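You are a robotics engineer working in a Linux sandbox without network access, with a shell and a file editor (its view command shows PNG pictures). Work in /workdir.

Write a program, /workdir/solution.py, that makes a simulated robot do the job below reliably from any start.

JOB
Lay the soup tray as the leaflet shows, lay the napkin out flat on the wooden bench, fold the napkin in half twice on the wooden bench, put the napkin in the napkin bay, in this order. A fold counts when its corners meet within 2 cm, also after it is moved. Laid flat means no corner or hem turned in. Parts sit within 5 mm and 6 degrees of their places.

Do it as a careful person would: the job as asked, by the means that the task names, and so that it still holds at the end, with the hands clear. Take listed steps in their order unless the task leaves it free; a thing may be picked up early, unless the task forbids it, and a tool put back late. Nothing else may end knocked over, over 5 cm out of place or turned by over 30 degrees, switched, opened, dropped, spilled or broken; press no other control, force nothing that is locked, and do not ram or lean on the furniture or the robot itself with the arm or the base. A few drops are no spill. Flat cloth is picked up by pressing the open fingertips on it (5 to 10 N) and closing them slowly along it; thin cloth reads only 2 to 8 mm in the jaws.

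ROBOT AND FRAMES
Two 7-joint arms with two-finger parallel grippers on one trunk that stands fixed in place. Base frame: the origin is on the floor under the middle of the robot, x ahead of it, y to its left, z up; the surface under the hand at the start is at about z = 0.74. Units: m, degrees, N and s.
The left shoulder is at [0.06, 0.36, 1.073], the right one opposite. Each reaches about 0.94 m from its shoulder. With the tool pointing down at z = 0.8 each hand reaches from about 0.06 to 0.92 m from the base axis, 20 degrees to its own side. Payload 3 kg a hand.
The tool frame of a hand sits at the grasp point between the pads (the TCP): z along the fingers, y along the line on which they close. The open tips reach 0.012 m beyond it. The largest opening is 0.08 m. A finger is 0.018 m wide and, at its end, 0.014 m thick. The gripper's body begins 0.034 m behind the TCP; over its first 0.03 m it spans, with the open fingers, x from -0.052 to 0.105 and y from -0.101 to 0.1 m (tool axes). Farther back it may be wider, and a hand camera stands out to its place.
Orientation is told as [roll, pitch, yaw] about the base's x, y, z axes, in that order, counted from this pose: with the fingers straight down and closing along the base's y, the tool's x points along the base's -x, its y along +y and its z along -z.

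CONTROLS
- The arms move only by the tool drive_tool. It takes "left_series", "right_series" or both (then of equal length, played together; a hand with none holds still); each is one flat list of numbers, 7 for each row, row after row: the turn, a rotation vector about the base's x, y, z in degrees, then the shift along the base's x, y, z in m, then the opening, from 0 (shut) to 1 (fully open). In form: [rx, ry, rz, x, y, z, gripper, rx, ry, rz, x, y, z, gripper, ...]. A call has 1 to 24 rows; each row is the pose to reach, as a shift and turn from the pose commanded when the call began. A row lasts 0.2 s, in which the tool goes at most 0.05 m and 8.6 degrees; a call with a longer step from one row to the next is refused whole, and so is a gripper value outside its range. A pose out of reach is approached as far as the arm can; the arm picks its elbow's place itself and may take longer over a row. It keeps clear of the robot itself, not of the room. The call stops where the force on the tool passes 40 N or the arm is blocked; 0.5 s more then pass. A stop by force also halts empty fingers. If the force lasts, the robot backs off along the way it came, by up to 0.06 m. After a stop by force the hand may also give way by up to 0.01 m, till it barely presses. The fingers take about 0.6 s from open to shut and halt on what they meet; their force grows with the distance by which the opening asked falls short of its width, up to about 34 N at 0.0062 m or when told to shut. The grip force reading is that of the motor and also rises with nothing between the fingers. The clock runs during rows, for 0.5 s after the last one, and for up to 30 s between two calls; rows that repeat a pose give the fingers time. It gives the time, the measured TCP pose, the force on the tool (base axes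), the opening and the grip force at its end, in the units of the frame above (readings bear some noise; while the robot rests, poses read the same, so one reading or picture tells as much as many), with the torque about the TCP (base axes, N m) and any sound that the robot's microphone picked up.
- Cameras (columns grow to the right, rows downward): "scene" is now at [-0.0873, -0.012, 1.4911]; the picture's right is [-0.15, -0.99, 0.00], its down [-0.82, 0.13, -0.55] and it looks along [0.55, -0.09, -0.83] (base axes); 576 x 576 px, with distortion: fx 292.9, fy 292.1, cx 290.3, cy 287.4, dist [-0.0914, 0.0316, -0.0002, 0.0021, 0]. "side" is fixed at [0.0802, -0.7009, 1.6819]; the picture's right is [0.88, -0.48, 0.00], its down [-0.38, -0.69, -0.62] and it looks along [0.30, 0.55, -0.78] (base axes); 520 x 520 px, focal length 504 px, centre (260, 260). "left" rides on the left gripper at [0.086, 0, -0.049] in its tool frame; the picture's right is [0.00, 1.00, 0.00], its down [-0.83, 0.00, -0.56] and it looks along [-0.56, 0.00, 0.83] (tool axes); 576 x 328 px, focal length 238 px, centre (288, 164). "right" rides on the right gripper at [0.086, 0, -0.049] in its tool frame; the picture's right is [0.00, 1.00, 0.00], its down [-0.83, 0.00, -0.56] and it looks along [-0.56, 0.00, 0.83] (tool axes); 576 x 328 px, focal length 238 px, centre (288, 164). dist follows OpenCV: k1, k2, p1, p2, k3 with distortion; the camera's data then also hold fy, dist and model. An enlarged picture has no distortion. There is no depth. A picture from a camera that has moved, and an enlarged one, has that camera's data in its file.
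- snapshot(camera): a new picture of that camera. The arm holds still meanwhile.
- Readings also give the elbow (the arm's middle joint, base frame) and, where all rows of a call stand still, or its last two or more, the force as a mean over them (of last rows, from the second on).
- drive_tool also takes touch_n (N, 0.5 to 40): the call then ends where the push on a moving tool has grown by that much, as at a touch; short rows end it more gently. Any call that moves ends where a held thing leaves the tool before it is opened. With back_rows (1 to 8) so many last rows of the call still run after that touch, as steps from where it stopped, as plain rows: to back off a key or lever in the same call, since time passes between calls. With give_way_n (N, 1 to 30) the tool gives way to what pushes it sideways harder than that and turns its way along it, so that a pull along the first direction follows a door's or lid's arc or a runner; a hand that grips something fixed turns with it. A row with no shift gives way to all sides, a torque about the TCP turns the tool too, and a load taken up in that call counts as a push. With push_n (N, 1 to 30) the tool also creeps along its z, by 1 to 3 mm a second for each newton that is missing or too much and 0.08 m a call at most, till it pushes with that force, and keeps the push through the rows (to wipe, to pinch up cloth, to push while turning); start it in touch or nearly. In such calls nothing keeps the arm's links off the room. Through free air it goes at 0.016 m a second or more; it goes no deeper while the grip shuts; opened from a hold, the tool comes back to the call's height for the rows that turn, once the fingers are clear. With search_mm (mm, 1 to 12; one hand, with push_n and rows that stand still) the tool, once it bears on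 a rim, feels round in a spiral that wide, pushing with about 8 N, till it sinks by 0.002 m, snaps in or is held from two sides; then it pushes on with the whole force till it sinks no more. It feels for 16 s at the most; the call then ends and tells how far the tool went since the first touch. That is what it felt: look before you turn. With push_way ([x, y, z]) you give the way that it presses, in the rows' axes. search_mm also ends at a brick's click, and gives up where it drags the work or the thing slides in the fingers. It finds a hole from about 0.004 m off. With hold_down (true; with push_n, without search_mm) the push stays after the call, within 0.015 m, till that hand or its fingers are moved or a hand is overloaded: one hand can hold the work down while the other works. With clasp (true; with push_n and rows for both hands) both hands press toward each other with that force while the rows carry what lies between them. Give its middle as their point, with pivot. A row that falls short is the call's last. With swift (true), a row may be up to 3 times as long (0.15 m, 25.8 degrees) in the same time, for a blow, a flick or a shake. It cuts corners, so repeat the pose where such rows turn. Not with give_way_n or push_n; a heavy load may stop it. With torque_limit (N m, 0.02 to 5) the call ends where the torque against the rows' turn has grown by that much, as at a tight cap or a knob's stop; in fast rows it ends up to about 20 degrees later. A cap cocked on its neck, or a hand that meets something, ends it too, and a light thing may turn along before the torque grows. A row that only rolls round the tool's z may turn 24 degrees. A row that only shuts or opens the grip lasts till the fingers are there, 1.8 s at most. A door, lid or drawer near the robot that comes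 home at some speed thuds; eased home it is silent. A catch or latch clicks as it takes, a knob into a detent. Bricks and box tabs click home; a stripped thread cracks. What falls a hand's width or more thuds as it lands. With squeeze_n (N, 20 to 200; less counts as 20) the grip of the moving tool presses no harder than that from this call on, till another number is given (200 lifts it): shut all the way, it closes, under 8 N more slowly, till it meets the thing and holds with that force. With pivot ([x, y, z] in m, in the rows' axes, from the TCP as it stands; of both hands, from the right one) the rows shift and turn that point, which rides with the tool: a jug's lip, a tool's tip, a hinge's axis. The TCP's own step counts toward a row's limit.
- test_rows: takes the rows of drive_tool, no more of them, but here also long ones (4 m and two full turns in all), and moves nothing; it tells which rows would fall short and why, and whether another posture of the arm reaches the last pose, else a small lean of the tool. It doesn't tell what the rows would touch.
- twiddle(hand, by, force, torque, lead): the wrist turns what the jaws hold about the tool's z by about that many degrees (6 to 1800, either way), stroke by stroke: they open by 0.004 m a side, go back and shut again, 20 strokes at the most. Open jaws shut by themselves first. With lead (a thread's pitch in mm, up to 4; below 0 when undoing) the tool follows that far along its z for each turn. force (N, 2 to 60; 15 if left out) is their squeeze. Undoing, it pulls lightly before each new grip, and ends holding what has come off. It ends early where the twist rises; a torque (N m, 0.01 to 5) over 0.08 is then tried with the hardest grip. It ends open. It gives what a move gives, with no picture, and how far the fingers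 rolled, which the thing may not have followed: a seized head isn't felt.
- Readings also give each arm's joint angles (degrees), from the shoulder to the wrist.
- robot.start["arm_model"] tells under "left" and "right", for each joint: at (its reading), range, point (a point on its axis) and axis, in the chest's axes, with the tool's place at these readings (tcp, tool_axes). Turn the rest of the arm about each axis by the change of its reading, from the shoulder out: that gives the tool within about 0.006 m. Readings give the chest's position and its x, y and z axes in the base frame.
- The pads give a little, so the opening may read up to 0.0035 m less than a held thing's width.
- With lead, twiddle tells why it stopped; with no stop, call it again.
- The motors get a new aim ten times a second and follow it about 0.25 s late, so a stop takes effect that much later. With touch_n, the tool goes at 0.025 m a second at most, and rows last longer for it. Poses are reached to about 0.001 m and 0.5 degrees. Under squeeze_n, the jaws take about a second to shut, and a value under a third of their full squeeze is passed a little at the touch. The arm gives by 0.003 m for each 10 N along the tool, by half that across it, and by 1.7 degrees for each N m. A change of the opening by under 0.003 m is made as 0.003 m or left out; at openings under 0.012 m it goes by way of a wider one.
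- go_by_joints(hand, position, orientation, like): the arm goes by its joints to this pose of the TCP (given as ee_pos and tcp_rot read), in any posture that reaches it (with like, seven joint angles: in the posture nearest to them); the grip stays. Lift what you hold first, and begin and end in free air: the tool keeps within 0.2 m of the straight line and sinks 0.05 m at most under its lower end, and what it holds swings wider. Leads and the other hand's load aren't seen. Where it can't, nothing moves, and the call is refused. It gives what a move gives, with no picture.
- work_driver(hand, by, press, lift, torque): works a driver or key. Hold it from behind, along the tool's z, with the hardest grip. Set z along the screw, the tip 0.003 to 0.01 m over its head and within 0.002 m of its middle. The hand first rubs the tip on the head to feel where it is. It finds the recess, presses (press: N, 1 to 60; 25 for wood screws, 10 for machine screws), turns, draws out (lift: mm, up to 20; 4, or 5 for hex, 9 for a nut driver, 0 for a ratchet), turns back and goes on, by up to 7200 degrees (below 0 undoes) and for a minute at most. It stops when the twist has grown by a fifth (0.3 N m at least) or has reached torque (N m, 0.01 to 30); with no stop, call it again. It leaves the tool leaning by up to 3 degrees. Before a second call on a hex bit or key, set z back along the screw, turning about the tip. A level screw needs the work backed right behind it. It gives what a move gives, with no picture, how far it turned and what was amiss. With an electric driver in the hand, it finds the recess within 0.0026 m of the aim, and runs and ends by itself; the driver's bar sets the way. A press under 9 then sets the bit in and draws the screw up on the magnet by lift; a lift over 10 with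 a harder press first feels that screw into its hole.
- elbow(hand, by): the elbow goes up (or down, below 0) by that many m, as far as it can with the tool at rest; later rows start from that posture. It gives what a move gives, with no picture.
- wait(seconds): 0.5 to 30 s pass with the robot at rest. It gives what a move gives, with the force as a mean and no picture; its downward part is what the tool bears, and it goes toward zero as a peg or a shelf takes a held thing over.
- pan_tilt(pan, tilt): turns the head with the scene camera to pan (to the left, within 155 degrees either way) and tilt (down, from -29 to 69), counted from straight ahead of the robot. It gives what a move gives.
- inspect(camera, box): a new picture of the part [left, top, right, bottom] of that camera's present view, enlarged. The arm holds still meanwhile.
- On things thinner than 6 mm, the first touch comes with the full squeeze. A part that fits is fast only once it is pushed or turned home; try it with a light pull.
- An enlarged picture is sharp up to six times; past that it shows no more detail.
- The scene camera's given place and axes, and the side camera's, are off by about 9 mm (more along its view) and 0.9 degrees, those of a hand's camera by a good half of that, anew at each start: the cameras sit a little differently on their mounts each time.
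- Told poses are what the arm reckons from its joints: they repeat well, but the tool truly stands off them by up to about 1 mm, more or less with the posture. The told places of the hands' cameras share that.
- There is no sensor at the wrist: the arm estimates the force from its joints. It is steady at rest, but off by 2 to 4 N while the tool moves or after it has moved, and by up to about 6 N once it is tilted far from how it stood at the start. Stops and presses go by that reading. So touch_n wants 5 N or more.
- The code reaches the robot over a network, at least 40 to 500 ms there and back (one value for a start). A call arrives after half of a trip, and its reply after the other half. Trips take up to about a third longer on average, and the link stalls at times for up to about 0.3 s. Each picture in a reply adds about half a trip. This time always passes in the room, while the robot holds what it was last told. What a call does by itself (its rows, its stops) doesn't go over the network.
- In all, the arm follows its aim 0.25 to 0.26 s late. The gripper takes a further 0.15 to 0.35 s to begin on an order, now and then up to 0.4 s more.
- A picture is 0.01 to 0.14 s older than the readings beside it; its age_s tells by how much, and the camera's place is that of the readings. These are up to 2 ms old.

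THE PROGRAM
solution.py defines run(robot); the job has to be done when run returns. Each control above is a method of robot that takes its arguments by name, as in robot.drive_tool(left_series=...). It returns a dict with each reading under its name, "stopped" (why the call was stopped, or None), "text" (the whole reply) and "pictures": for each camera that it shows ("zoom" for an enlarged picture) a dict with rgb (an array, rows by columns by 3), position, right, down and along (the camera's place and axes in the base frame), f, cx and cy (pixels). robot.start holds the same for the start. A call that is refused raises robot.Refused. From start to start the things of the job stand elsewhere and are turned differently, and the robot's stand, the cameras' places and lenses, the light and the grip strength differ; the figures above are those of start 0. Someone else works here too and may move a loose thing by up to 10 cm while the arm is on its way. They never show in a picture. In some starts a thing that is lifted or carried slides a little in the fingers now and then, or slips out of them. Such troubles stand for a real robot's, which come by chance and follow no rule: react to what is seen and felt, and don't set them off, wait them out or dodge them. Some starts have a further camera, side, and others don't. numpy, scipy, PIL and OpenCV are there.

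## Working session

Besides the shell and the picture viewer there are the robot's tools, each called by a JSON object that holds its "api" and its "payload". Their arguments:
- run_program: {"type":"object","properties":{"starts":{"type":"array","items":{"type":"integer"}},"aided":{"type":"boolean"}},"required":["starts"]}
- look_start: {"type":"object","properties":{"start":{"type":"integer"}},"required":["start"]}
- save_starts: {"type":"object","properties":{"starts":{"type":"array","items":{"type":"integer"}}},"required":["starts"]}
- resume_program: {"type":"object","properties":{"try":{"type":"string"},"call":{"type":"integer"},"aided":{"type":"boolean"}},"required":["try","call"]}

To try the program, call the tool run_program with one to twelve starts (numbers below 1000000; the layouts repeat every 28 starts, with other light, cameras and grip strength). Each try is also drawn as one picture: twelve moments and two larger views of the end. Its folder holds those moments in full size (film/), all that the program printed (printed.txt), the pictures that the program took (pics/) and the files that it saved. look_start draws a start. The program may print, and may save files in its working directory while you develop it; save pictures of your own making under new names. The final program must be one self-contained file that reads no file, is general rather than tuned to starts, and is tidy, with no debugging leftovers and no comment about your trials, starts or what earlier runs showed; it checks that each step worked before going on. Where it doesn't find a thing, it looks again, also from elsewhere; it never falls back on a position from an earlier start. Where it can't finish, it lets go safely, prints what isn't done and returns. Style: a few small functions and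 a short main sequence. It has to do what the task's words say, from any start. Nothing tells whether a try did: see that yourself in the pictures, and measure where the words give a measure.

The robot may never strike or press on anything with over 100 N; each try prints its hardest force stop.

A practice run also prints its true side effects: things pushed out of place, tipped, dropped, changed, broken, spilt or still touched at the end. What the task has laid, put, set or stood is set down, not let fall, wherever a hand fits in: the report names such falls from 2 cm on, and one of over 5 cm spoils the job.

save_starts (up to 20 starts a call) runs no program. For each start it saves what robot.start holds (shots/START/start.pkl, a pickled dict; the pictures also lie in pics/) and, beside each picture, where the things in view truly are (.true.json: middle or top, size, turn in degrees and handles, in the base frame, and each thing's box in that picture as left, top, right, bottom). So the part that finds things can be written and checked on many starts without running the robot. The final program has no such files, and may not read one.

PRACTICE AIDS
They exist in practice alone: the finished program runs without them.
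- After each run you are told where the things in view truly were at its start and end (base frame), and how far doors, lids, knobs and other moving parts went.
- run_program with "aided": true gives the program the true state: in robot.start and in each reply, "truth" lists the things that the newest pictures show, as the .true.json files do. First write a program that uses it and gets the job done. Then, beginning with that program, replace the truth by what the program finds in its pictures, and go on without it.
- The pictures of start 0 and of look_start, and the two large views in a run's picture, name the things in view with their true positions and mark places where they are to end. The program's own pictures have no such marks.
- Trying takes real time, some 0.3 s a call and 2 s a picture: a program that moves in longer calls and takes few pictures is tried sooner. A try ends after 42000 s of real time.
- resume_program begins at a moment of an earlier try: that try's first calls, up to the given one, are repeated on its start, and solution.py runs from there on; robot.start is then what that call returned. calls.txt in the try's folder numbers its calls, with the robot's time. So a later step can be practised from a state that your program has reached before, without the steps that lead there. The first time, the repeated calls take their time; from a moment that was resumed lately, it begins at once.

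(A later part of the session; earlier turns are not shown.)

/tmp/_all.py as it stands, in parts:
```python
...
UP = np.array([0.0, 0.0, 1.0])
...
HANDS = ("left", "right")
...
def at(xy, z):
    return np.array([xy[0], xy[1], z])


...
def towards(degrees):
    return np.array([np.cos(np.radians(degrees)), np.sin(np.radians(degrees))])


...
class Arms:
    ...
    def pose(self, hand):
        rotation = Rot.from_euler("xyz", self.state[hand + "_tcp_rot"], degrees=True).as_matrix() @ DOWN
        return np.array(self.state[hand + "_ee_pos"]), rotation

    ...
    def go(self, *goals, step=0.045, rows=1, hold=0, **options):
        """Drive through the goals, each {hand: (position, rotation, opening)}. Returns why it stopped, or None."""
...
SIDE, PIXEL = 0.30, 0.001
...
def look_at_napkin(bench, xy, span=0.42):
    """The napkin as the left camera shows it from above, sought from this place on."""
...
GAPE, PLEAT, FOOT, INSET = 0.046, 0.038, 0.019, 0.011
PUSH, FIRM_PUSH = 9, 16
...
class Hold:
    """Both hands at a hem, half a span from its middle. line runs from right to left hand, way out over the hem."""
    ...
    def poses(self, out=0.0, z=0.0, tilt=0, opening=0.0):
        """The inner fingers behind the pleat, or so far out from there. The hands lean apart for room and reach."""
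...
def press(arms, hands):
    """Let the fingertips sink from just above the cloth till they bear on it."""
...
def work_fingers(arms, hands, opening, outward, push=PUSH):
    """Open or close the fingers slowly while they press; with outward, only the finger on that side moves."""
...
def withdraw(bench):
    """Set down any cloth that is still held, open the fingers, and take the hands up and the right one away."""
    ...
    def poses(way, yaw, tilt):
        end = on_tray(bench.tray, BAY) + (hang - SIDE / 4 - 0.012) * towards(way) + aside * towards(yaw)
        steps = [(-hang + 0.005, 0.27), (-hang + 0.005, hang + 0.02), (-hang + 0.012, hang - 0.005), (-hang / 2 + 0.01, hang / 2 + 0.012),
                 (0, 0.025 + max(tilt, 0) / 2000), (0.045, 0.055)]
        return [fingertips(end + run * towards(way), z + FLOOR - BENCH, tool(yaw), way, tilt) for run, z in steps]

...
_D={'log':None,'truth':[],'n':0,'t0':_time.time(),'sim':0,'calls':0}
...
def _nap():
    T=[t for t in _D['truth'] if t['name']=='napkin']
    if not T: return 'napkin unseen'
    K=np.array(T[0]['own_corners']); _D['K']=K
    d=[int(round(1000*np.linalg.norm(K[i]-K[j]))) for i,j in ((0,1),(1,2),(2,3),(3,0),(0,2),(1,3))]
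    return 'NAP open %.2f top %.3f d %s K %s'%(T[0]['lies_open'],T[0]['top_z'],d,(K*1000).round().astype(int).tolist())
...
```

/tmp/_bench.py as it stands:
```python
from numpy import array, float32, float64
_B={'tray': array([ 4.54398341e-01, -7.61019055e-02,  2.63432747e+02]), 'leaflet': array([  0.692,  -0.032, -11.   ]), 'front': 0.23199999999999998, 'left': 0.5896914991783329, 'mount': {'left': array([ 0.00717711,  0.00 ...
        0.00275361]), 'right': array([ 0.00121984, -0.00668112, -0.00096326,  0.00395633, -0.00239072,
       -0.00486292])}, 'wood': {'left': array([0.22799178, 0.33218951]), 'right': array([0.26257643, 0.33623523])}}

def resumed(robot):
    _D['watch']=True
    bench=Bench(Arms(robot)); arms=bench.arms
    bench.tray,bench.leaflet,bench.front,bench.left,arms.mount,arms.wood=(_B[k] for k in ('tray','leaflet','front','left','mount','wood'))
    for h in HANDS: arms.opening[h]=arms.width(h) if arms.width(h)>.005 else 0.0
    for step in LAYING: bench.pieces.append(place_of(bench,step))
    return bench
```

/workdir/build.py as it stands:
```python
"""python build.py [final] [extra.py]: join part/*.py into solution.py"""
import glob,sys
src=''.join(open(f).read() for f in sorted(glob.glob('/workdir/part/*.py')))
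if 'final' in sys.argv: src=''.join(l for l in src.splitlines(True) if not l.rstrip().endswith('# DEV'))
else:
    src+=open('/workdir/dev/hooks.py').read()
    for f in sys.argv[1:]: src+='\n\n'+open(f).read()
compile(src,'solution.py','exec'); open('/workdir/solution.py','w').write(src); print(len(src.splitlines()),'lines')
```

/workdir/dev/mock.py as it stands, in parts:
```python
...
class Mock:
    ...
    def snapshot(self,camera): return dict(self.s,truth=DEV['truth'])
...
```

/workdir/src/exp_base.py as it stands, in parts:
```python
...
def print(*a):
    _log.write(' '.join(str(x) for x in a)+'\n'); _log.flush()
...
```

```bash
cd /workdir && cat > dev/t24.py <<'E'
import sys,re,glob
for d in sorted(glob.glob('/workdir/runs/%s_start*'%sys.argv[1]),key=lambda d:int(d.split('start')[-1])):
    L=open(d+'/log.txt').read().splitlines()
    for i,l in enumerate(L):
        if l.startswith('  stepped'):
            prev=[x for x in L[:i] if x.startswith(('variant','fold 1'))][-1]
            if prev.startswith('variant') and float(prev.split()[3])<0.135: continue
            offs=[x[6:] for x in L[i-4:i+8] if x.startswith('  OFF')]
            nx=[x for x in L[i:] if x.startswith(' sheet')][0]
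            print(d.split('start')[-1].rjust(2),prev[:4],*[o.replace('(((','(').replace(')))',')').replace(')) ((','|') for o in offs],nx.split()[1],nx.split()[3][:4],nx.split(' d ')[1].split(']')[0][1:].replace(' ',''))
E
python dev/t24.py 073; sed -n 150,175p runs/073_start0/log.txt | cut -c1-330 | grep -n "" | head -5; grep -n "stepped" runs/073_start15/log.txt | cut -c1-30
```

```text
 0 vari (-25 10 0|-42 0 0) (7 12 0|-7 3 0) v16 1.00 302,299,295,296,427,415
 0 vari (-29 -1 1|-27 4 0) (6 1 0|9 5 0) v19 1.00 300,303,301,296,429,420
 0 fold (3 -5 1) (-27 -3 1|3 0 3) (-42 1 1) (10 -3 1) (19 -6 0|-9 4 1) (16 0 1) v26 0.52 300,27,303,10,304,299
 1 vari (-26 -1 1|-25 3 0) (11 -1 0|11 4 0) v17 1.00 303,296,304,304,429,425
 1 fold (-8 1 8) (-57 -3 1|-3 12 2) (-33 7 1) (-19 -1 1) (29 1 5|4 8 1) (30 15 2) v25 0.52 27,296,49,299,303,297
 3 vari (-44 9 0|-19 28 1) (1 9 0|-14 24 1) v19 0.94 292,299,284,292,424,401
 3 vari (-24 -19 1|-27 -6 0) (18 -19 1|14 -2 0) v22 0.93 276,298,299,295,425,401
 3 vari (() ()) (-77 11 2|-79 11 4) v31 0.63 90,304,91,301,317,315
 3 vari (-27 -4 1|-28 7 0) (11 -4 0|8 8 0) v34 0.98 301,300,301,303,427,425
 3 fold (-1 -1 5) (-32 -11 1|-3 5 5) (-34 7 1) (6 -12 1) (24 1 2|4 6 1) (32 10 4) v41 0.51 22,285,26,297,299,285
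 5 vari (-29 -11 0) (-39 -57 0|-43 -13 6) (-69 -15 7) (6 -9 0) (15 -69 1|-3 -12 5) (-73 -15 1) v13 0.46 72,304,74,276,238,333
 7 vari (-26 -2 0|-41 0 0) (8 0 0|0 1 0) v19 0.90 301,293,265,302,409,411
 7 fold (5 -3 17) (-33 -9 1|-5 -1 1) (-39 -1 1) (4 -10 1) (27 -2 2|-1 0 1) (23 6 1) v29 0.51 26,288,25,291,299,282
12 vari (-27 1 4|-27 3 0) (11 3 1|11 4 0) v20 1.01 281,285,307,299,423,405
13 vari (-45 4 0|-29 7 0) (-3 4 0|9 8 0) v19 0.99 296,299,304,302,424,425
13 vari (-25 -3 1|-24 1 0) (12 -1 0|11 5 0) v22 0.96 300,293,304,301,424,424
13 vari (-26 0 1|-24 0 0) (7 2 0|11 4 0) v28 0.97 302,296,299,296,425,419
13 vari (-31 -9 0|-46 11 0) (8 -9 0|-6 11 0) v31 1.01 302,302,290,290,425,412
13 fold (-3 -1 2) (-31 -4 1|-6 4 1) (-51 16 1) (8 -4 1) (24 -2 2|-13 16 1) (30 5 1) v38 0.53 17,301,45,286,296,293
15 vari (-28 -2 0|-27 -6 1) (11 0 0|7 -6 1) v18 1.00 297,305,302,298,429,422
15 fold (0 -2 1) (-27 -7 2|-13 -3 1) (-45 -1 1) (12 -6 2) (27 -3 1|-7 0 1) (17 -2 1) v28 0.53 25,304,17,302,308,299
20 vari (() ()) (() ()) v19 0.60 300,54,300,146,249,353
20 fold (0 -3 1) (-26 -1 1|-1 4 1) (-56 3 1) (10 -1 1) (17 -3 0|-16 5 1) (31 10 1) v29 0.51 303,6,306,49,301,309
21 vari (-47 14 1|-25 11 0) (-4 16 0|14 15 0) v23 0.85 287,257,249,245,403,325
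22 vari (-27 12 0|-29 7 0) (-17 10 0|9 9 0) v19 0.92 276,267,299,303,408,400
22 fold (-15 -18 4) (-44 1 1|-7 13 2) (-34 17 1) (-3 2 1) (20 -21 3|4 18 1) (29 17 1) v29 0.50 30,269,25,290,292,268
1:  view 15 left [2.1 20.9 5.7 88.1 2.5 104.4 8.1]
2: sheet v15 share 0.714 whole 1 [0.4965 0.2778] NAP open 0.70 top 0.768 d [286, 174, 254, 162, 340, 294] K [[638, 150, 741], [354, 183, 741], [368, 356, 752], [618, 311, 750]]
3:choice 0.2856 (([0.4832 0.1645] -6.838 -1 0.1244) (180) 2.976) 2
4:ends ((([0.6806 0.2013] 60 -1 0.1244) 1.2))
5:  go t=249.3 r=1730   (l [0.6492 0.1994 0.937] [-2.6 -4.8 -154.9] err 1.4 [-0.2 -0.4 -1.7] 0.0455 0.1)
131:  stepped (0.0361 0.0362) 
169:  stepped (0.0361 0.0361) 
250:  stepped (0.0359 0.0364) 
```

```bash
cd /workdir && cat > dev/t25.py <<'E'
import sys,re,glob,numpy as np
from scipy.spatial.transform import Rotation as Rot
DOWN=np.diag([-1.,1,-1])
def parse(l):
    out={}
    for m in re.finditer(r'\(([lr]) \[(.*?)\] \[(.*?)\] err (\S+) \[(.*?)\] (\S+) (\S+)\)',l):
        out[m[1]]=(np.array(m[2].split(),float),Rot.from_euler('xyz',np.array(m[3].split(),float),degrees=True).as_matrix()@DOWN,np.array(m[5].split(),float),float(m[6]),float(m[7]))
    return out
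def K(l): return np.array(eval(l.split(' K ')[1])) if ' K ' in l else None
for d in sorted(glob.glob('/workdir/runs/%s_start*'%sys.argv[1]),key=lambda d:int(d.split('start')[-1])):
    L=open(d+'/log.txt').read().splitlines()
    for i,l in enumerate(L):
        if l.startswith('  opened'):
            prev=[x for x in L[:i] if x.startswith(('variant','fold 1'))][-1]
            if prev.startswith('variant'): continue
            en=[x for x in L[:i] if x.startswith(('ends','fold 1'))][-1]
            line,side=map(float,re.findall(r'\] (\S+) (\S+) ',en)[-1]); way=np.radians(line+90*side); w=np.array([np.cos(way),np.sin(way),0])
            gos=[parse(x) for x in L[:i] if x.startswith('  go')][-4:]
            st=[x for x in L[:i] if x.startswith('  stepped')][-1]
            print(d.split('start')[-1].rjust(2),'L%d s%+d'%(line,side),'K moved',((K(l)-K(st))@w).round(), 'at',((K(st)-1000*gos[0]['l'][0])@w).round())
            for h in 'lr':
                s='     '+h
                for g in gos:
                    p,R,f,wd,gf=g[h]; y=R[:,1]*np.sign(R[:,1]@w)
                    s+=' | o%.1f z%.1f t%+.2f F%4.1f Fo%+4.1f'%((p-gos[0][h][0])@w*1000,(p[2]+0.012*R[2,2]-.74)*1000,-np.degrees(np.arcsin(y[2])),f[2],f@w)
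                print(s)
E
python dev/t25.py 073
```

```text
 0 L90 s-1 K moved [38. 33. 13. 16.] at [27. 11. 57. 58.]
     l | o0.0 z2.6 t+4.60 F 9.9 Fo-0.4 | o-16.4 z4.0 t+4.30 F 9.5 Fo+2.3 | o-16.3 z1.8 t+0.30 F15.7 Fo-1.6 | o4.0 z2.0 t+0.20 F15.7 Fo-4.6
     r | o0.0 z2.9 t+4.50 F 8.8 Fo-2.4 | o-16.9 z4.1 t+4.50 F 9.0 Fo-0.4 | o-16.5 z1.6 t+0.20 F15.9 Fo-1.9 | o3.0 z1.6 t+0.10 F16.7 Fo-5.7
 1 L90 s+1 K moved [38. 34. 38. 38.] at [12. 43. 48. -0.]
     l | o0.0 z3.5 t+5.10 F 3.6 Fo+0.2 | o-17.7 z4.7 t+4.70 F 1.2 Fo-0.8 | o-18.4 z2.5 t+0.00 F10.6 Fo-0.5 | o-0.2 z2.4 t-0.10 F15.7 Fo-5.2
     r | o0.0 z1.9 t+5.20 F 8.9 Fo+1.5 | o-18.0 z3.5 t+4.40 F-0.1 Fo+0.7 | o-19.7 z0.9 t+0.20 F16.2 Fo+1.4 | o-1.0 z0.9 t+0.10 F15.9 Fo-4.7
 3 L90 s+1 K moved [26. 39. 39. 36.] at [55. 24. 18. 49.]
     l | o0.0 z3.9 t+4.80 F 3.1 Fo-0.2 | o-19.0 z4.6 t+4.80 F17.0 Fo+3.9 | o-19.5 z2.2 t+0.20 F14.2 Fo-1.0 | o0.0 z2.2 t+0.00 F14.0 Fo-4.9
     r | o0.0 z2.4 t+4.80 F 9.6 Fo+1.3 | o-18.3 z3.5 t+4.40 F 8.4 Fo+1.3 | o-19.3 z1.3 t+0.30 F14.8 Fo+1.4 | o-0.4 z1.3 t+0.20 F15.7 Fo-4.3
 7 L90 s-1 K moved [22. 37. 38. 30.] at [ 62.  22. -12.  22.]
     l | o0.0 z2.8 t+4.70 F10.5 Fo-3.6 | o-16.9 z4.4 t+4.80 F 9.3 Fo+0.2 | o-17.4 z1.9 t-0.00 F17.7 Fo-3.0 | o3.2 z1.8 t+0.00 F15.3 Fo-3.5
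     r | o0.0 z3.2 t+4.30 F 9.9 Fo+0.5 | o-15.4 z4.4 t+4.30 F 8.4 Fo+3.8 | o-16.0 z2.4 t+0.20 F17.1 Fo-0.7 | o3.7 z2.2 t+0.10 F16.9 Fo-4.6
13 L90 s+1 K moved [40. 28. 37. 38.] at [24. 52. 49.  4.]
     l | o0.0 z4.0 t+4.90 F 1.6 Fo+0.3 | o-18.2 z4.4 t+4.70 F16.2 Fo+3.6 | o-18.7 z2.1 t+0.10 F17.2 Fo-0.3 | o-0.1 z2.0 t+0.10 F15.7 Fo-4.3
     r | o0.0 z3.3 t+5.00 F 9.1 Fo-0.2 | o-17.1 z4.7 t+4.60 F 7.1 Fo-0.3 | o-18.7 z2.1 t+0.10 F16.7 Fo-0.2 | o-0.1 z2.1 t-0.00 F15.5 Fo-5.6
15 L90 s+1 K moved [38. 31. 27. 40.] at [15. 47. 56. 28.]
     l | o0.0 z3.6 t+4.80 F 0.8 Fo-0.2 | o-18.0 z4.5 t+4.70 F 4.5 Fo+0.6 | o-18.8 z2.3 t+0.30 F13.9 Fo+0.1 | o0.1 z2.0 t+0.10 F16.3 Fo-6.3
     r | o0.0 z4.3 t+4.80 F10.0 Fo+0.2 | o-17.2 z4.3 t+4.50 F 9.0 Fo+2.1 | o-18.9 z2.1 t+0.40 F18.8 Fo-2.4 | o0.0 z2.1 t+0.10 F15.7 Fo-3.3
20 L90 s-1 K moved [33. 18. 37. 40.] at [50. 54. 29. -5.]
     l | o0.0 z2.9 t+4.70 F 9.2 Fo-0.7 | o-16.0 z4.1 t+4.30 F 8.6 Fo+1.7 | o-16.5 z1.8 t+0.10 F15.0 Fo-2.4 | o4.1 z1.7 t+0.10 F16.7 Fo-4.9
     r | o0.0 z2.9 t+4.70 F 9.8 Fo-2.0 | o-16.3 z4.0 t+4.40 F 8.6 Fo+3.4 | o-16.4 z2.2 t-0.00 F16.0 Fo-0.1 | o3.4 z2.1 t-0.10 F17.3 Fo-4.6
22 L90 s+1 K moved [41. 36. 37. 39.] at [13. 41. 38. 11.]
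     l | o0.0 z2.5 t+4.80 F30.4 Fo+8.2 | o-16.9 z4.6 t+4.70 F 2.8 Fo+2.9 | o-17.7 z1.8 t+0.10 F10.7 Fo-0.1 | o1.9 z1.4 t-0.20 F16.7 Fo-2.7
     r | o0.0 z3.4 t+5.10 F 6.3 Fo+1.0 | o-18.3 z4.5 t+4.80 F11.2 Fo+2.7 | o-19.1 z2.0 t+0.20 F16.7 Fo+1.5 | o-0.2 z1.9 t+0.20 F16.1 Fo-3.9
```

```bash
cd /workdir && cat dev/res.sh; ls dev/exp | tail -5; cat dev/exp/$(ls -t dev/exp | head -1) | head -50
```

```text
#!/bin/bash
# res.sh RUN exp.py : dev build for a resume, with the bench of that run
cd /workdir
python - "$1" <<'P' > /tmp/_bench.py
import sys,pickle,glob,numpy as np
d=pickle.load(open(sorted(glob.glob('/workdir/runs/%s*'%sys.argv[1]),key=len)[0]+'/bench.pkl','rb'))
print('from numpy import array, float32, float64\n_B=%r'%{k:(v if not isinstance(v,np.floating) else float(v)) for k,v in d.items()})
print('''
def resumed(robot):
    _D['watch']=True
    bench=Bench(Arms(robot)); arms=bench.arms
    bench.tray,bench.leaflet,bench.front,bench.left,arms.mount,arms.wood=(_B[k] for k in ('tray','leaflet','front','left','mount','wood'))
    for h in HANDS: arms.opening[h]=arms.width(h) if arms.width(h)>.005 else 0.0
    for step in LAYING: bench.pieces.append(place_of(bench,step))
    return bench
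''')
P
python build.py /tmp/_bench.py "${@:2}"
e70.py
e71.py
prim.py
prim2.py
prim3.py
def run(robot):
    s=start_no(robot); bench=Bench(Arms(robot)); arms=bench.arms
    mode={1:'A',3:'B',12:'C',21:'D',23:'E',25:'F'}[s]
    def st(tag,r):
        q=arms.state; t=str(r or '')
        note('S',mode,tag,'STOP'+t.split('limit at')[1][:5] if 'limit at' in t else '-',np.array(q['left_contact_force']),q['left_ee_pos'][2],np.array(q['left_joint angles'][:4]))
    for y in (0.28,0.42):
      for x in (0.36,0.40,0.44,0.48):
        for sg in (1,-1):
            lean=-20 if mode=='E' else 0
            pose=fingertips((x,y),0.012,tool(-90,lean))
            if sg>0: hover(bench,{'left':pose},0.036)
            else: arms.go({'left':(*pose,0.036)},rows=2,hold=1)
            if mode=='D' and sg>0:
                arms.go({'left':(pose[0]+0.04*UP,)}); arms.state.update(robot.elbow(hand='left',by=-0.06)); arms.go({'left':pose},hold=1)
            note('P',mode,x,y,sg)
            if mode in 'CF':
                st('touch',arms.go({'left':(pose[0]-0.02*UP,)},step=0.002,touch_n=5))
                if mode=='C': st('load',arms.go({'left':(arms.pose('left')[0]-0.0025*UP,)},hold=2))
                else: st('p',arms.go({'left':()},rows=4,push_n=7))
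            else:
                st('p1',arms.go({'left':()},rows=5,push_n=7)); st('p2',arms.go({'left':()},rows=3,push_n=7))
            if mode in 'AC': st('close',arms.go({'left':(None,None,0.008)},rows=10))
            else: st('close',arms.go({'left':(arms.pose('left')[0]+[0.014*sg,0,0],None,0.008)},rows=10,push_n=7))
            arms.go({'left':(arms.pose('left')[0]+0.015*UP,)})
```

```bash
cd /workdir && grep -n -A32 "^fold 1" runs/073_start15/log.txt | cut -c1-260 | tail -26; grep -n "38[0-9]\.\|39[0-9]\." runs/073_start15/calls.txt | cut -c1-150
```

```text
228-  view 23 right [62.6 56 0.2 67.4 -0.2 56.7 3]
229-  corners (moved [-4 -2] err [2 -1]) (moved [-2 0] err [-0 3])
230-  go t=362.1 r=2306   (l [0.5354 0.5396 0.7646] [0 0 -120.3] err 0.6 [-0.5 -0.4 0.2] 0.0458 0) (r [0.394 0.2969 0.7641] [0 0 59.8] err 0.4 [-1.4 1.7 -2.3] 0.0461 0.1)
231-  go t=363.7 r=2313  {'push_n': 7} (l [0.5347 0.5396 0.7554] [0 0 -120.3] err 9.2 [-0.1 0.2 1.5] 0.0458 0) (r [0.3948 0.2978 0.7536] [0 -0.2 59.8] err 10.6 [-1.4 -1.1 6.5] 0.0461 0)
232-  go t=364.9 r=2319  {'push_n': 9} (l [0.5348 0.5396 0.7535] [0 0.1 -120.3] err 1.9 [-1.5 0.8 8.4] 0.0458 0) (r [0.3948 0.2978 0.7536] [0 -0.3 59.8] err 0 [-2 -1.2 10.2] 0.0461 0)
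233-  go t=368.1 r=2353  {'push_n': 9} (l [0.5524 0.5303 0.7536] [0.1 0.1 -120.1] err 1.2 [-0.1 0.4 7.3] 0.0123 0) (r [0.4102 0.2894 0.7537] [0.1 -0.6 59.8] err 1.5 [-0.6 1.6 7.7] 0.0045 10.6)
234-  go t=369.3 r=2361   (l [0.5528 0.5303 0.7536] [0 -0.1 -120.2] err 1.1 [-0.1 0.3 6] 0.0021 30.1) (r [0.4103 0.2893 0.7537] [0 -0.3 59.9] err 1 [0 0.6 6.4] 0.0036 24.8)
235-  pinched (0.0021 0.0036) NAP open 0.86 top 0.756 d [252, 305, 259, 304, 401, 395] K [[391, 284, 740], [613, 165, 742], [764, 430, 741], [535, 552, 740]]
236-  go t=373.2 r=2403   (l [0.3887 0.4768 1.026] [-0.1 -0.1 -90.1] err 3.8 [1.4 -1 -0.7] 0.002 29.6) (r [0.3901 0.1946 1.025] [0.1 0.1 89.9] err 5.7 [-0.6 2.2 -0.8] 0.0021 40)
237-  hang (0.002 0.0021) NAP open 0.13 top 1.030 d [239, 300, 221, 301, 389, 365] K [[376, 182, 1005], [391, 192, 767], [414, 491, 771], [371, 482, 988]]
238-  go t=375.1 r=2430 stopped in row 5 (left hand): the force on the tool changed by as much as was asked; the commanded pose now lies on the row's line, as far along as the tool got {'touch_n': 5} (l [0.389 0.4795 1.029] [-0.1 -0.1 -90.2] err 4.8 [1.4 -4.5 
239-taut 0.1403 0.002505 True
240-  go t=378.1 r=2478   (l [0.6351 0.4796 0.8323] [0.1 0.1 -90.1] err 1 [0.5 1.5 0.5] 0.0021 29.5) (r [0.6361 0.2008 0.8338] [-1.7 -11.6 90.3] err 1.7 [-1.1 1.6 -0.7] 0.0021 40)
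241-  go t=380.1 r=2508   (l [0.5569 0.4786 0.8126] [0 0.1 -89.6] err 0.7 [0.7 -0.2 0.2] 0.002 29) (r [0.5565 0.1955 0.8118] [0 -0.1 90.1] err 0.6 [-0.7 3.9 -2.5] 0.0021 40)
242-  half (0.002 0.0021) NAP open 0.55 top 0.817 d [120, 303, 112, 299, 333, 311] K [[543, 183, 790], [434, 192, 741], [436, 495, 741], [543, 482, 773]]
243-  view 24 left [-22.7 21.6 8.4 134.7 -7.7 24.1 -97.5]
244-  view 25 right [45 54.2 4.5 74.1 -4.5 51.8 -39.7]
245-  corners (moved [-25 6] err [-1 1]) (moved [-29 13] err [-3 5])
246-  go t=383.8 r=2570   (l [0.487 0.4875 0.7587] [5.1 0 -90.9] err 0.3 [1.4 -1 0.4] 0.002 29.5) (r [0.4833 0.204 0.7595] [-4.8 0 89.4] err 0.7 [0.2 1.1 0] 0.0021 39.6)
247-  go t=385.4 r=2592  {'push_n': 7} (l [0.4876 0.4874 0.7554] [5 0 -90.9] err 3.4 [1.3 -0.9 2.3] 0.002 29.2) (r [0.4841 0.2046 0.7567] [-4.7 -0.1 89.4] err 3 [-1.1 1.2 6.6] 0.0021 39.9)
248-  go t=386.6 r=2604  {'push_n': 9} (l [0.4871 0.4872 0.7556] [4.8 0 -90.9] err 0.6 [0.2 -0.7 0.8] 0.002 30.2) (r [0.4844 0.2049 0.7563] [-4.8 -0.2 89.4] err 0.6 [-0.2 0.7 10] 0.0021 39.9)
249-  go t=389.6 r=2645  {'push_n': 9} (l [0.5051 0.4877 0.7565] [4.7 -0.1 -91] err 1 [-0.6 1.6 4.5] 0.0359 0) (r [0.5016 0.2043 0.7563] [-4.5 0 89] err 1.7 [-2.1 -0.2 9] 0.0364 0.5)
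250-  stepped (0.0359 0.0364) NAP open 0.51 top 0.759 d [32, 307, 28, 300, 308, 303] K [[472, 192, 741], [440, 190, 741], [431, 497, 741], [459, 492, 742]]
251-  OFF (((0 -2 1) (-27 -7 2)) ((-13 -3 1) (-45 -1 1)))
252-  go t=392.1 r=2691  {'push_n': 16} (l [0.5059 0.4875 0.7543] [0.3 0.1 -90.9] err 1.8 [-0.1 1.8 13.9] 0.0359 0.1) (r [0.5033 0.2049 0.7541] [-0.4 -0.4 89.1] err 2.8 [2.4 0.9 18.8] 0.0356 0.1)
253-  go t=395.1 r=2741  {'push_n': 16} (l [0.487 0.4883 0.754] [0.1 0.3 -91] err 2.2 [6.3 1.6 16.3] 0.077 0.2) (r [0.4844 0.205 0.7541] [-0.1 -0.3 89.2] err 2.1 [3.3 -0.2 15.7] 0.077 0.1)
189:189 380.1 s drive_tool
190:190 380.2 s snapshot
191:191 380.3 s snapshot
192:192 380.7 s snapshot
193:193 383.8 s drive_tool
194:194 385.4 s drive_tool
195:195 386.6 s drive_tool
196:196 389.6 s drive_tool
197:197 389.7 s snapshot
198:198 392.1 s drive_tool
199:199 395.1 s drive_tool
200:200 395.2 s snapshot
201:201 396.4 s drive_tool
202:202 397.6 s drive_tool
203:203 397.7 s snapshot
204:204 397.9 s snapshot
205:205 399.6 s drive_tool
```

```bash
cd /workdir && grep -h STRIPVIEWS runs/073_start*/log.txt | cut -c1-90
cat > dev/exp/e74.py <<'E'
MODE='bias'
def rep(arms,end,tag):
    w=at(towards(end.way),0); s=''
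    for h in HANDS:
        p,R=arms.pose(h); y=R[:,1]*np.sign(R[:,1]@w); f=np.array(arms.state[h+'_contact_force']); tq=np.array(arms.state[h+'_ft_torque'])
        s+=' | %s z%.1f t%+.2f F%4.1f Fo%+4.1f T%+.2f'%(h[0],(p[2]+0.012*R[2,2]-.74)*1000,-np.degrees(np.arcsin(y[2])),f[2],f@w,tq@np.cross(w,UP))
    r=arms.robot.snapshot(camera='scene'); _D['truth']=r.get('truth') or []; _nap(); K=_D['K']
    print(tag.ljust(8),'STOP' if arms.state['stopped'] else '',s,'K',((K[:,:2]-end.middle)@w[:2]*1000).round().astype(int),'gaps',[int(1000*np.linalg.norm(K[i]-K[j])) for i,j in _D['pairs']])
def turned(arms,end,tilt,dz=0):
    return {h:(arms.pose(h)[0]+dz*UP,R) for h,(_,R) in end.poses(tilt=tilt).items()}
def run(robot):
    bench=resumed(robot); arms=bench.arms; _D['pairs']=((0,1),(2,3))
    end=Hold(np.array([0.4315,0.3467]),89.2,-1+2,0.1418); out=towards(end.way)
    arms.go(*(end.poses(*s) for s in [(-0.008,0.032,-20),(0,0.022,-20),(0,0.011,-20),(0,0.007,0)]),step=0.02,hold=2); rep(arms,end,'air')
    press(arms,HANDS); rep(arms,end,'down')
    arms.go(turned(arms,end,2),rows=2,hold=1,push_n=PUSH); rep(arms,end,'tilt2')
    work_fingers(arms,HANDS,0.03,-out); rep(arms,end,'stepped')
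    for t in (1,0.5,0,-0.5,-1,-1.5,-1,-0.5):
        arms.go(turned(arms,end,t),rows=2,hold=3,push_n=12); rep(arms,end,'t%.1f'%t)
    for o in (0.04,0.05,0.06,0.07):
        goal={h:(arms.pose(h)[0]+at(0.005*out,0),R,o) for h,(_,R) in end.poses(tilt=-0.5).items()}
        arms.go(goal,rows=3,hold=2,push_n=12); rep(arms,end,'o%.2f'%o)
    withdraw(bench); look_at_napkin(bench,end.middle-SIDE/4*out,0.33); rep(arms,end,'end')
E
bash dev/res.sh 073_start15 dev/exp/e74.py
```

```text
STRIPVIEWS 24 25 ([0.6104 0.2808] 89.79 -1 0.1429) NAP open 0.51 top 0.758 d [300, 27, 303
STRIPVIEWS 23 24 ([0.4228 0.3162] 92.03 1 0.1441) NAP open 0.50 top 0.756 d [27, 296, 49, 
STRIPVIEWS 36 37 ([0.4303 0.385] 89.99 1 0.143) NAP open 0.52 top 0.756 d [17, 301, 45, 28
STRIPVIEWS 26 27 ([0.429 0.3466] 89.18 1 0.1419) NAP open 0.52 top 0.758 d [25, 304, 17, 3
STRIPVIEWS 27 28 ([0.6044 0.3133] 89.42 -1 0.1451) NAP open 0.51 top 0.756 d [303, 6, 306,
STRIPVIEWS 27 28 ([0.4267 0.3315] 92.3 1 0.1419) NAP open 0.47 top 0.762 d [30, 269, 25, 2
STRIPVIEWS 39 40 ([0.4336 0.3358] 90.92 1 0.1414) NAP open 0.50 top 0.756 d [22, 285, 26, 
STRIPVIEWS 27 28 ([0.5923 0.2841] 84.3 -1 0.1371) NAP open 0.51 top 0.757 d [26, 288, 25, 
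1996 lines
```

```bash
cd /workdir && sed -i 's/\[0.4315,0.3467\]),89.2,-1+2,0.1418/[0.429,0.3466]),89.18,1,0.1419/' dev/exp/e74.py && bash dev/res.sh 073_start15 dev/exp/e74.py
```

```text
1996 lines
```

{"api": "resume_program", "payload": {"try": "073_start15", "call": 192, "aided": true}}

```text
start 15: the program ran to its end; ended at 423 s after 38 calls; force stops 0; side effects: none; picture: runs/074_start15/film.png
truly, at the start (base frame, m): soup tray middle [0.434, -0.018, 0.751], turned 180.0 degrees; straw bowl stand middle [0.313, -0.355, 0.762], turned 7.0 degrees; clay soup bowl middle [0.335, -0.506, 0.781], turned -90.0 degrees; soup bowl lid middle [0.446, -0.463, 0.771], turned -90.0 degrees; sauce dish middle [0.584, -0.436, 0.767], turned 104.0 degrees; sauce dish middle [0.578, -0.515, 0.767], turned -90.0 degrees; sauce dish middle [0.473, -0.583, 0.762], turned -125.0 degrees; cork coaster middle [0.454, -0.337, 0.757], turned 110.0 degrees; red clay tumbler middle [0.675, -0.489, 0.776], turned 44.0 degrees; salt shaker middle [0.582, -0.275, 0.756], turned 3.0 degrees; napkin middle [0.821, 0.38, 0.758], its own corners [[0.789, 0.348, 0.74], [0.735, 0.403, 0.741], [0.85, 0.467, 0.741], [0.892, 0.295, 0.741]], 27% lying open; wooden bench top [0.63, -0.1, 0.74], turned -90.0 degrees; napkin bay top [0.496, 0.028, 0.746], turned 180.0 degrees; tray leaflet middle [0.777, -0.057, 0.873], turned -81.0 degrees; table ware board middle [0.444, -0.445, 0.745], turned -90.0 degrees
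truly, at the end (base frame, m): soup tray middle [0.434, -0.018, 0.751], turned 180.0 degrees; straw bowl stand middle [0.313, -0.355, 0.762], turned 7.0 degrees; clay soup bowl middle [0.335, -0.506, 0.781], turned -90.0 degrees; soup bowl lid middle [0.446, -0.463, 0.771], turned -90.0 degrees; sauce dish middle [0.584, -0.436, 0.767], turned 104.0 degrees; sauce dish middle [0.578, -0.515, 0.767], turned -90.0 degrees; sauce dish middle [0.473, -0.583, 0.762], turned -125.0 degrees; cork coaster middle [0.454, -0.337, 0.757], turned 110.0 degrees; red clay tumbler middle [0.675, -0.489, 0.776], turned 44.0 degrees; salt shaker middle [0.582, -0.275, 0.756], turned 3.0 degrees; napkin middle [0.509, 0.345, 0.743], its own corners [[0.443, 0.192, 0.743], [0.44, 0.192, 0.741], [0.431, 0.497, 0.741], [0.442, 0.493, 0.744]], 51% lying open; wooden bench top [0.63, -0.1, 0.74], turned -90.0 degrees; napkin bay top [0.496, 0.028, 0.746], turned 180.0 degrees; table ware board middle [0.444, -0.445, 0.745], turned -90.0 degrees
air        | l z6.5 t-0.10 F 0.8 Fo-1.2 T+0.12 | r z7.2 t-0.30 F 1.0 Fo-1.8 T+0.22 K [-43 -11   0 -27] gaps [32, 27]
down       | l z2.3 t+0.00 F 7.7 Fo+0.6 T+0.07 | r z4.4 t-0.20 F 9.4 Fo+0.8 T+0.18 K [-44 -11   0 -27] gaps [33, 27]
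tilt2      | l z2.8 t+1.80 F 4.2 Fo-1.2 T+0.27 | r z4.3 t+1.90 F 8.9 Fo+2.1 T+0.12 K [-44 -12   0 -27] gaps [32, 27]
stepped    | l z2.9 t+1.50 F 6.7 Fo+1.0 T+0.18 | r z2.7 t+1.40 F 9.7 Fo+2.3 T+0.23 K [-46 -14  -2 -29] gaps [32, 27]
t1.0       | l z2.5 t+0.90 F 9.9 Fo+1.8 T+0.22 | r z2.5 t+1.10 F13.0 Fo+2.8 T+0.33 K [-46 -14  -2 -29] gaps [32, 27]
t0.5       | l z2.0 t+0.50 F 7.6 Fo-0.3 T+0.30 | r z2.5 t+0.60 F12.9 Fo+3.7 T+0.23 K [-46 -14  -2 -29] gaps [32, 27]
t0.0       | l z1.9 t+0.40 F10.5 Fo-0.8 T+0.46 | r z2.4 t+0.40 F11.8 Fo+2.3 T+0.17 K [-46 -14  -2 -29] gaps [32, 27]
t-0.5      | l z1.8 t-0.10 F13.1 Fo+1.0 T+0.21 | r z2.3 t-0.10 F12.4 Fo+3.4 T-0.16 K [-46 -14  -2 -29] gaps [32, 27]
t-1.0      | l z2.2 t-0.70 F11.1 Fo+0.7 T-0.06 | r z2.5 t-0.70 F12.7 Fo+2.0 T-0.42 K [-46 -14  -2 -29] gaps [32, 27]
t-1.5      | l z2.5 t-1.40 F13.8 Fo+1.1 T-0.23 | r z2.9 t-1.40 F12.2 Fo+2.2 T-0.51 K [-47 -14  -2 -29] gaps [33, 27]
t-1.0      | l z2.4 t-1.10 F11.5 Fo+1.7 T-0.23 | r z2.8 t-1.20 F 9.5 Fo+2.0 T-0.46 K [-47 -14  -2 -29] gaps [33, 27]
t-0.5      | l z2.1 t-0.60 F11.2 Fo+0.8 T-0.17 | r z2.5 t-0.70 F12.3 Fo+3.3 T-0.37 K [-47 -14  -2 -29] gaps [32, 27]
o0.04      | l z2.1 t-0.20 F10.9 Fo-4.0 T-0.07 | r z2.1 t-0.30 F11.1 Fo+1.0 T-0.38 K [-39 -14   0 -20] gaps [25, 20]
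o0.05      | l z2.2 t-0.40 F11.9 Fo-3.4 T-0.18 | r z2.1 t-0.20 F11.3 Fo-2.4 T-0.37 K [-30 -14  -1 -11] gaps [16, 10]
o0.06      | l z2.2 t-0.30 F12.7 Fo-0.4 T-0.32 | r z2.2 t-0.40 F12.1 Fo-4.6 T-0.34 K [-21 -13   1 -10] gaps [8, 11]
o0.07      | l z2.3 t-0.60 F10.3 Fo+0.6 T-0.52 | r z2.4 t-0.50 F12.1 Fo-0.6 T-0.68 K [-16 -12  -1 -12] gaps [4, 11]
end        | l z231.9 t-0.42 F 0.0 Fo+0.2 T-0.07 | r z278.4 t+0.10 F-0.2 Fo+0.3 T-0.08 K [-16 -13   0 -11] gaps [3, 12]
```

```bash
cd /workdir && cat > dev/exp/e75.py <<'E'
def rep(arms,end,tag):
    w=at(towards(end.way),0); s=''
    for h in HANDS:
        p,R=arms.pose(h); y=R[:,1]*np.sign(R[:,1]@w); f=np.array(arms.state[h+'_contact_force']); tq=np.array(arms.state[h+'_ft_torque'])
        s+=' | %s z%.1f t%+.2f F%4.1f Fo%+4.1f T%+.2f'%(h[0],(p[2]+0.012*R[2,2]-.74)*1000,-np.degrees(np.arcsin(y[2])),f[2],f@w,tq@np.cross(w,UP))
    r=arms.robot.snapshot(camera='scene'); _D['truth']=r.get('truth') or []; _nap(); K=_D['K']
    gaps=sorted(int(1000*np.linalg.norm(K[i]-K[j])) for i in range(4) for j in range(i))[:2]
    print(tag.ljust(8),'STOP' if arms.state['stopped'] else '',s,'K',((K[:,:2]-end.middle)@w[:2]*1000).round().astype(int),'gaps',gaps)
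def run(robot):
    bench=resumed(robot); arms=bench.arms; out=towards(END.way); end=END
    arms.go(*(end.poses(*s) for s in [(-0.008,0.032,-20),(0,0.022,-20),(0,0.011,-20),(0,0.007,2)]),step=0.02,hold=1)
    press(arms,HANDS); rep(arms,end,'down')
    work_fingers(arms,HANDS,0.03,-out); rep(arms,end,'stepped')
    R={h:end.poses(tilt=BIAS[h])[h][1] for h in HANDS}
    arms.go({h:(arms.pose(h)[0],R[h]) for h in HANDS},rows=2,hold=3,push_n=F); rep(arms,end,'level')
    arms.go({h:(arms.pose(h)[0]+at(0.023*out,0),R[h],0.076) for h in HANDS},rows=10,hold=2,push_n=F); rep(arms,end,'opened')
END=Hold(np.array([0.429,0.3466]),89.18,1,0.1419)
BIAS=dict(left=-1.2,right=-1.2); F=10
E
bash dev/res.sh 073_start15 dev/exp/e75.py
```

```text
1991 lines
```

{"api": "resume_program", "payload": {"try": "073_start15", "call": 192, "aided": true}}

```text
start 15: the program ran to its end; ended at 393 s after 10 calls; force stops 1, the hardest at 47 N; side effects: napkin is still touched; picture: runs/075_start15/film.png
truly, at the start (base frame, m): soup tray middle [0.434, -0.018, 0.751], turned 180.0 degrees; straw bowl stand middle [0.313, -0.355, 0.762], turned 7.0 degrees; clay soup bowl middle [0.335, -0.506, 0.781], turned -90.0 degrees; soup bowl lid middle [0.446, -0.463, 0.771], turned -90.0 degrees; sauce dish middle [0.584, -0.436, 0.767], turned 104.0 degrees; sauce dish middle [0.578, -0.515, 0.767], turned -90.0 degrees; sauce dish middle [0.473, -0.583, 0.762], turned -125.0 degrees; cork coaster middle [0.454, -0.337, 0.757], turned 110.0 degrees; red clay tumbler middle [0.675, -0.489, 0.776], turned 44.0 degrees; salt shaker middle [0.582, -0.275, 0.756], turned 3.0 degrees; napkin middle [0.821, 0.38, 0.758], its own corners [[0.789, 0.348, 0.74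], [0.735, 0.403, 0.741], [0.85, 0.467, 0.741], [0.892, 0.295, 0.741]], 27% lying open; wooden bench top [0.63, -0.1, 0.74], turned -90.0 degrees; napkin bay top [0.496, 0.028, 0.746], turned 180.0 degrees; tray leaflet middle [0.777, -0.057, 0.873], turned -81.0 degrees; table ware board middle [0.444, -0.445, 0.745], turned -90.0 degrees
truly, at the end (base frame, m): soup tray middle [0.434, -0.018, 0.751], turned 180.0 degrees; straw bowl stand middle [0.313, -0.355, 0.762], turned 7.0 degrees; clay soup bowl middle [0.335, -0.506, 0.781], turned -90.0 degrees; soup bowl lid middle [0.446, -0.463, 0.771], turned -90.0 degrees; sauce dish middle [0.584, -0.436, 0.767], turned 104.0 degrees; sauce dish middle [0.578, -0.515, 0.767], turned -90.0 degrees; sauce dish middle [0.473, -0.583, 0.762], turned -125.0 degrees; cork coaster middle [0.454, -0.337, 0.757], turned 110.0 degrees; red clay tumbler middle [0.675, -0.489, 0.776], turned 44.0 degrees; salt shaker middle [0.582, -0.275, 0.756], turned 3.0 degrees; napkin middle [0.505, 0.345, 0.743], its own corners [[0.445, 0.191, 0.742], [0.433, 0.193, 0.741], [0.424, 0.495, 0.741], [0.437, 0.491, 0.746]], 50% lying open; wooden bench top [0.63, -0.1, 0.74], turned -90.0 degrees; napkin bay top [0.496, 0.028, 0.746], turned 180.0 degrees; tray leaflet middle [0.777, -0.057, 0.873], turned -81.0 degrees
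down       | l z2.9 t+1.70 F 1.8 Fo-0.4 T+0.02 | r z4.4 t+1.70 F 9.5 Fo+1.1 T+0.15 K [-44 -12   0 -26] gaps [26, 32]
stepped  STOP  | l z2.5 t+1.80 F 3.6 Fo+1.2 T+0.06 | r z3.9 t+1.80 F-1.1 Fo-0.9 T+0.07 K [-47 -12  -1 -28] gaps [27, 35]
level      | l z2.1 t-0.60 F 9.4 Fo+2.7 T-0.34 | r z2.3 t-0.60 F10.0 Fo-1.2 T-0.35 K [-37  -4  11 -14] gaps [25, 33]
opened     | l z2.7 t-0.80 F10.0 Fo-3.7 T-0.26 | r z2.5 t-0.60 F 8.9 Fo-2.4 T-0.56 K [-18  -6   7  -6] gaps [12, 14]
```

```bash
cd /workdir; grep "limit" runs/075_start15/log.txt | cut -c1-330; for s in 0 1 3 7 13 15 20 22; do grep -A4 "^  half" runs/073_start$s/log.txt | grep corners; grep "^fold 1" runs/073_start$s/log.txt | tail -1; done
```

```text
  go t=387.4 r=89 stopped in row 3 (left hand): the force on the tool passed its limit at 47 N (the readings are from after the stop); the commanded pose is now the measured one {'push_n': 9} (l [0.489 0.4877 0.7545] [1.8 0.2 -91] err 13.7 [-1.2 0.2 3.6] 0.0025 2) (r [0.4852 0.204 0.7559] [-1.8 -0.2 89.1] err 14.1 [0.9 1.3 -1.1]
  corners (moved [24 -10] err [-1 -0]) (moved [23 -6] err [2 -1])
fold 1 ([0.6719 0.2002] 50.22 -1 0.1386) 0 ([0.583 0.2889] 90 -1 0.139) 0
  corners (moved [-36 -10] err [-13 -8]) (moved [-26 14] err [-0 -0])
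fold 1 ([0.506 0.3595] 40.02 1 0.142) 0.0008409 ([0.458 0.3143] 90 1 0.139) 0
  corners (moved [-23 -7] err [3 0]) (moved [-24 6] err [-1 -0])
  corners (moved [-27 -3] err [-1 -3]) (moved [-22 3] err [1 -2])
fold 1 ([0.4404 0.3378] 78.1 1 0.1394) 0 ([0.462 0.3357] 90 1 0.139) 0
  corners (moved [20 -4] err [-1 -0]) (moved [-9 0] err [4 2])
fold 1 ([0.6158 0.0935] 49.4 -1 0.1368) 0 ([0.583 0.2863] 90 -1 0.139) 0
  corners (moved [-26 -4] err [0 -1]) (moved [-26 3] err [-2 0])
fold 1 ([0.4617 0.3805] 70.12 1 0.1411) 0 ([0.46 0.3854] 90 1 0.139) 0.2886
  corners (moved [-25 6] err [-1 1]) (moved [-29 13] err [-3 5])
fold 1 ([0.4349 0.4383] 59.71 1 0.1422) 0.1145 ([0.46 0.337] 90 1 0.139) 0
  corners (moved [26 -6] err [-0 -0]) (moved [23 3] err [-1 -1])
fold 1 ([0.6874 0.2174] 49.36 -1 0.1376) 0 ([0.576 0.3148] 90 -1 0.139) 0
  corners (moved [-35 -17] err [-14 4]) (moved [-24 11] err [0 3])
fold 1 ([0.4325 0.4345] 59.54 1 0.1335) 0.1717 ([0.46 0.3349] 90 1 0.139) 0
```

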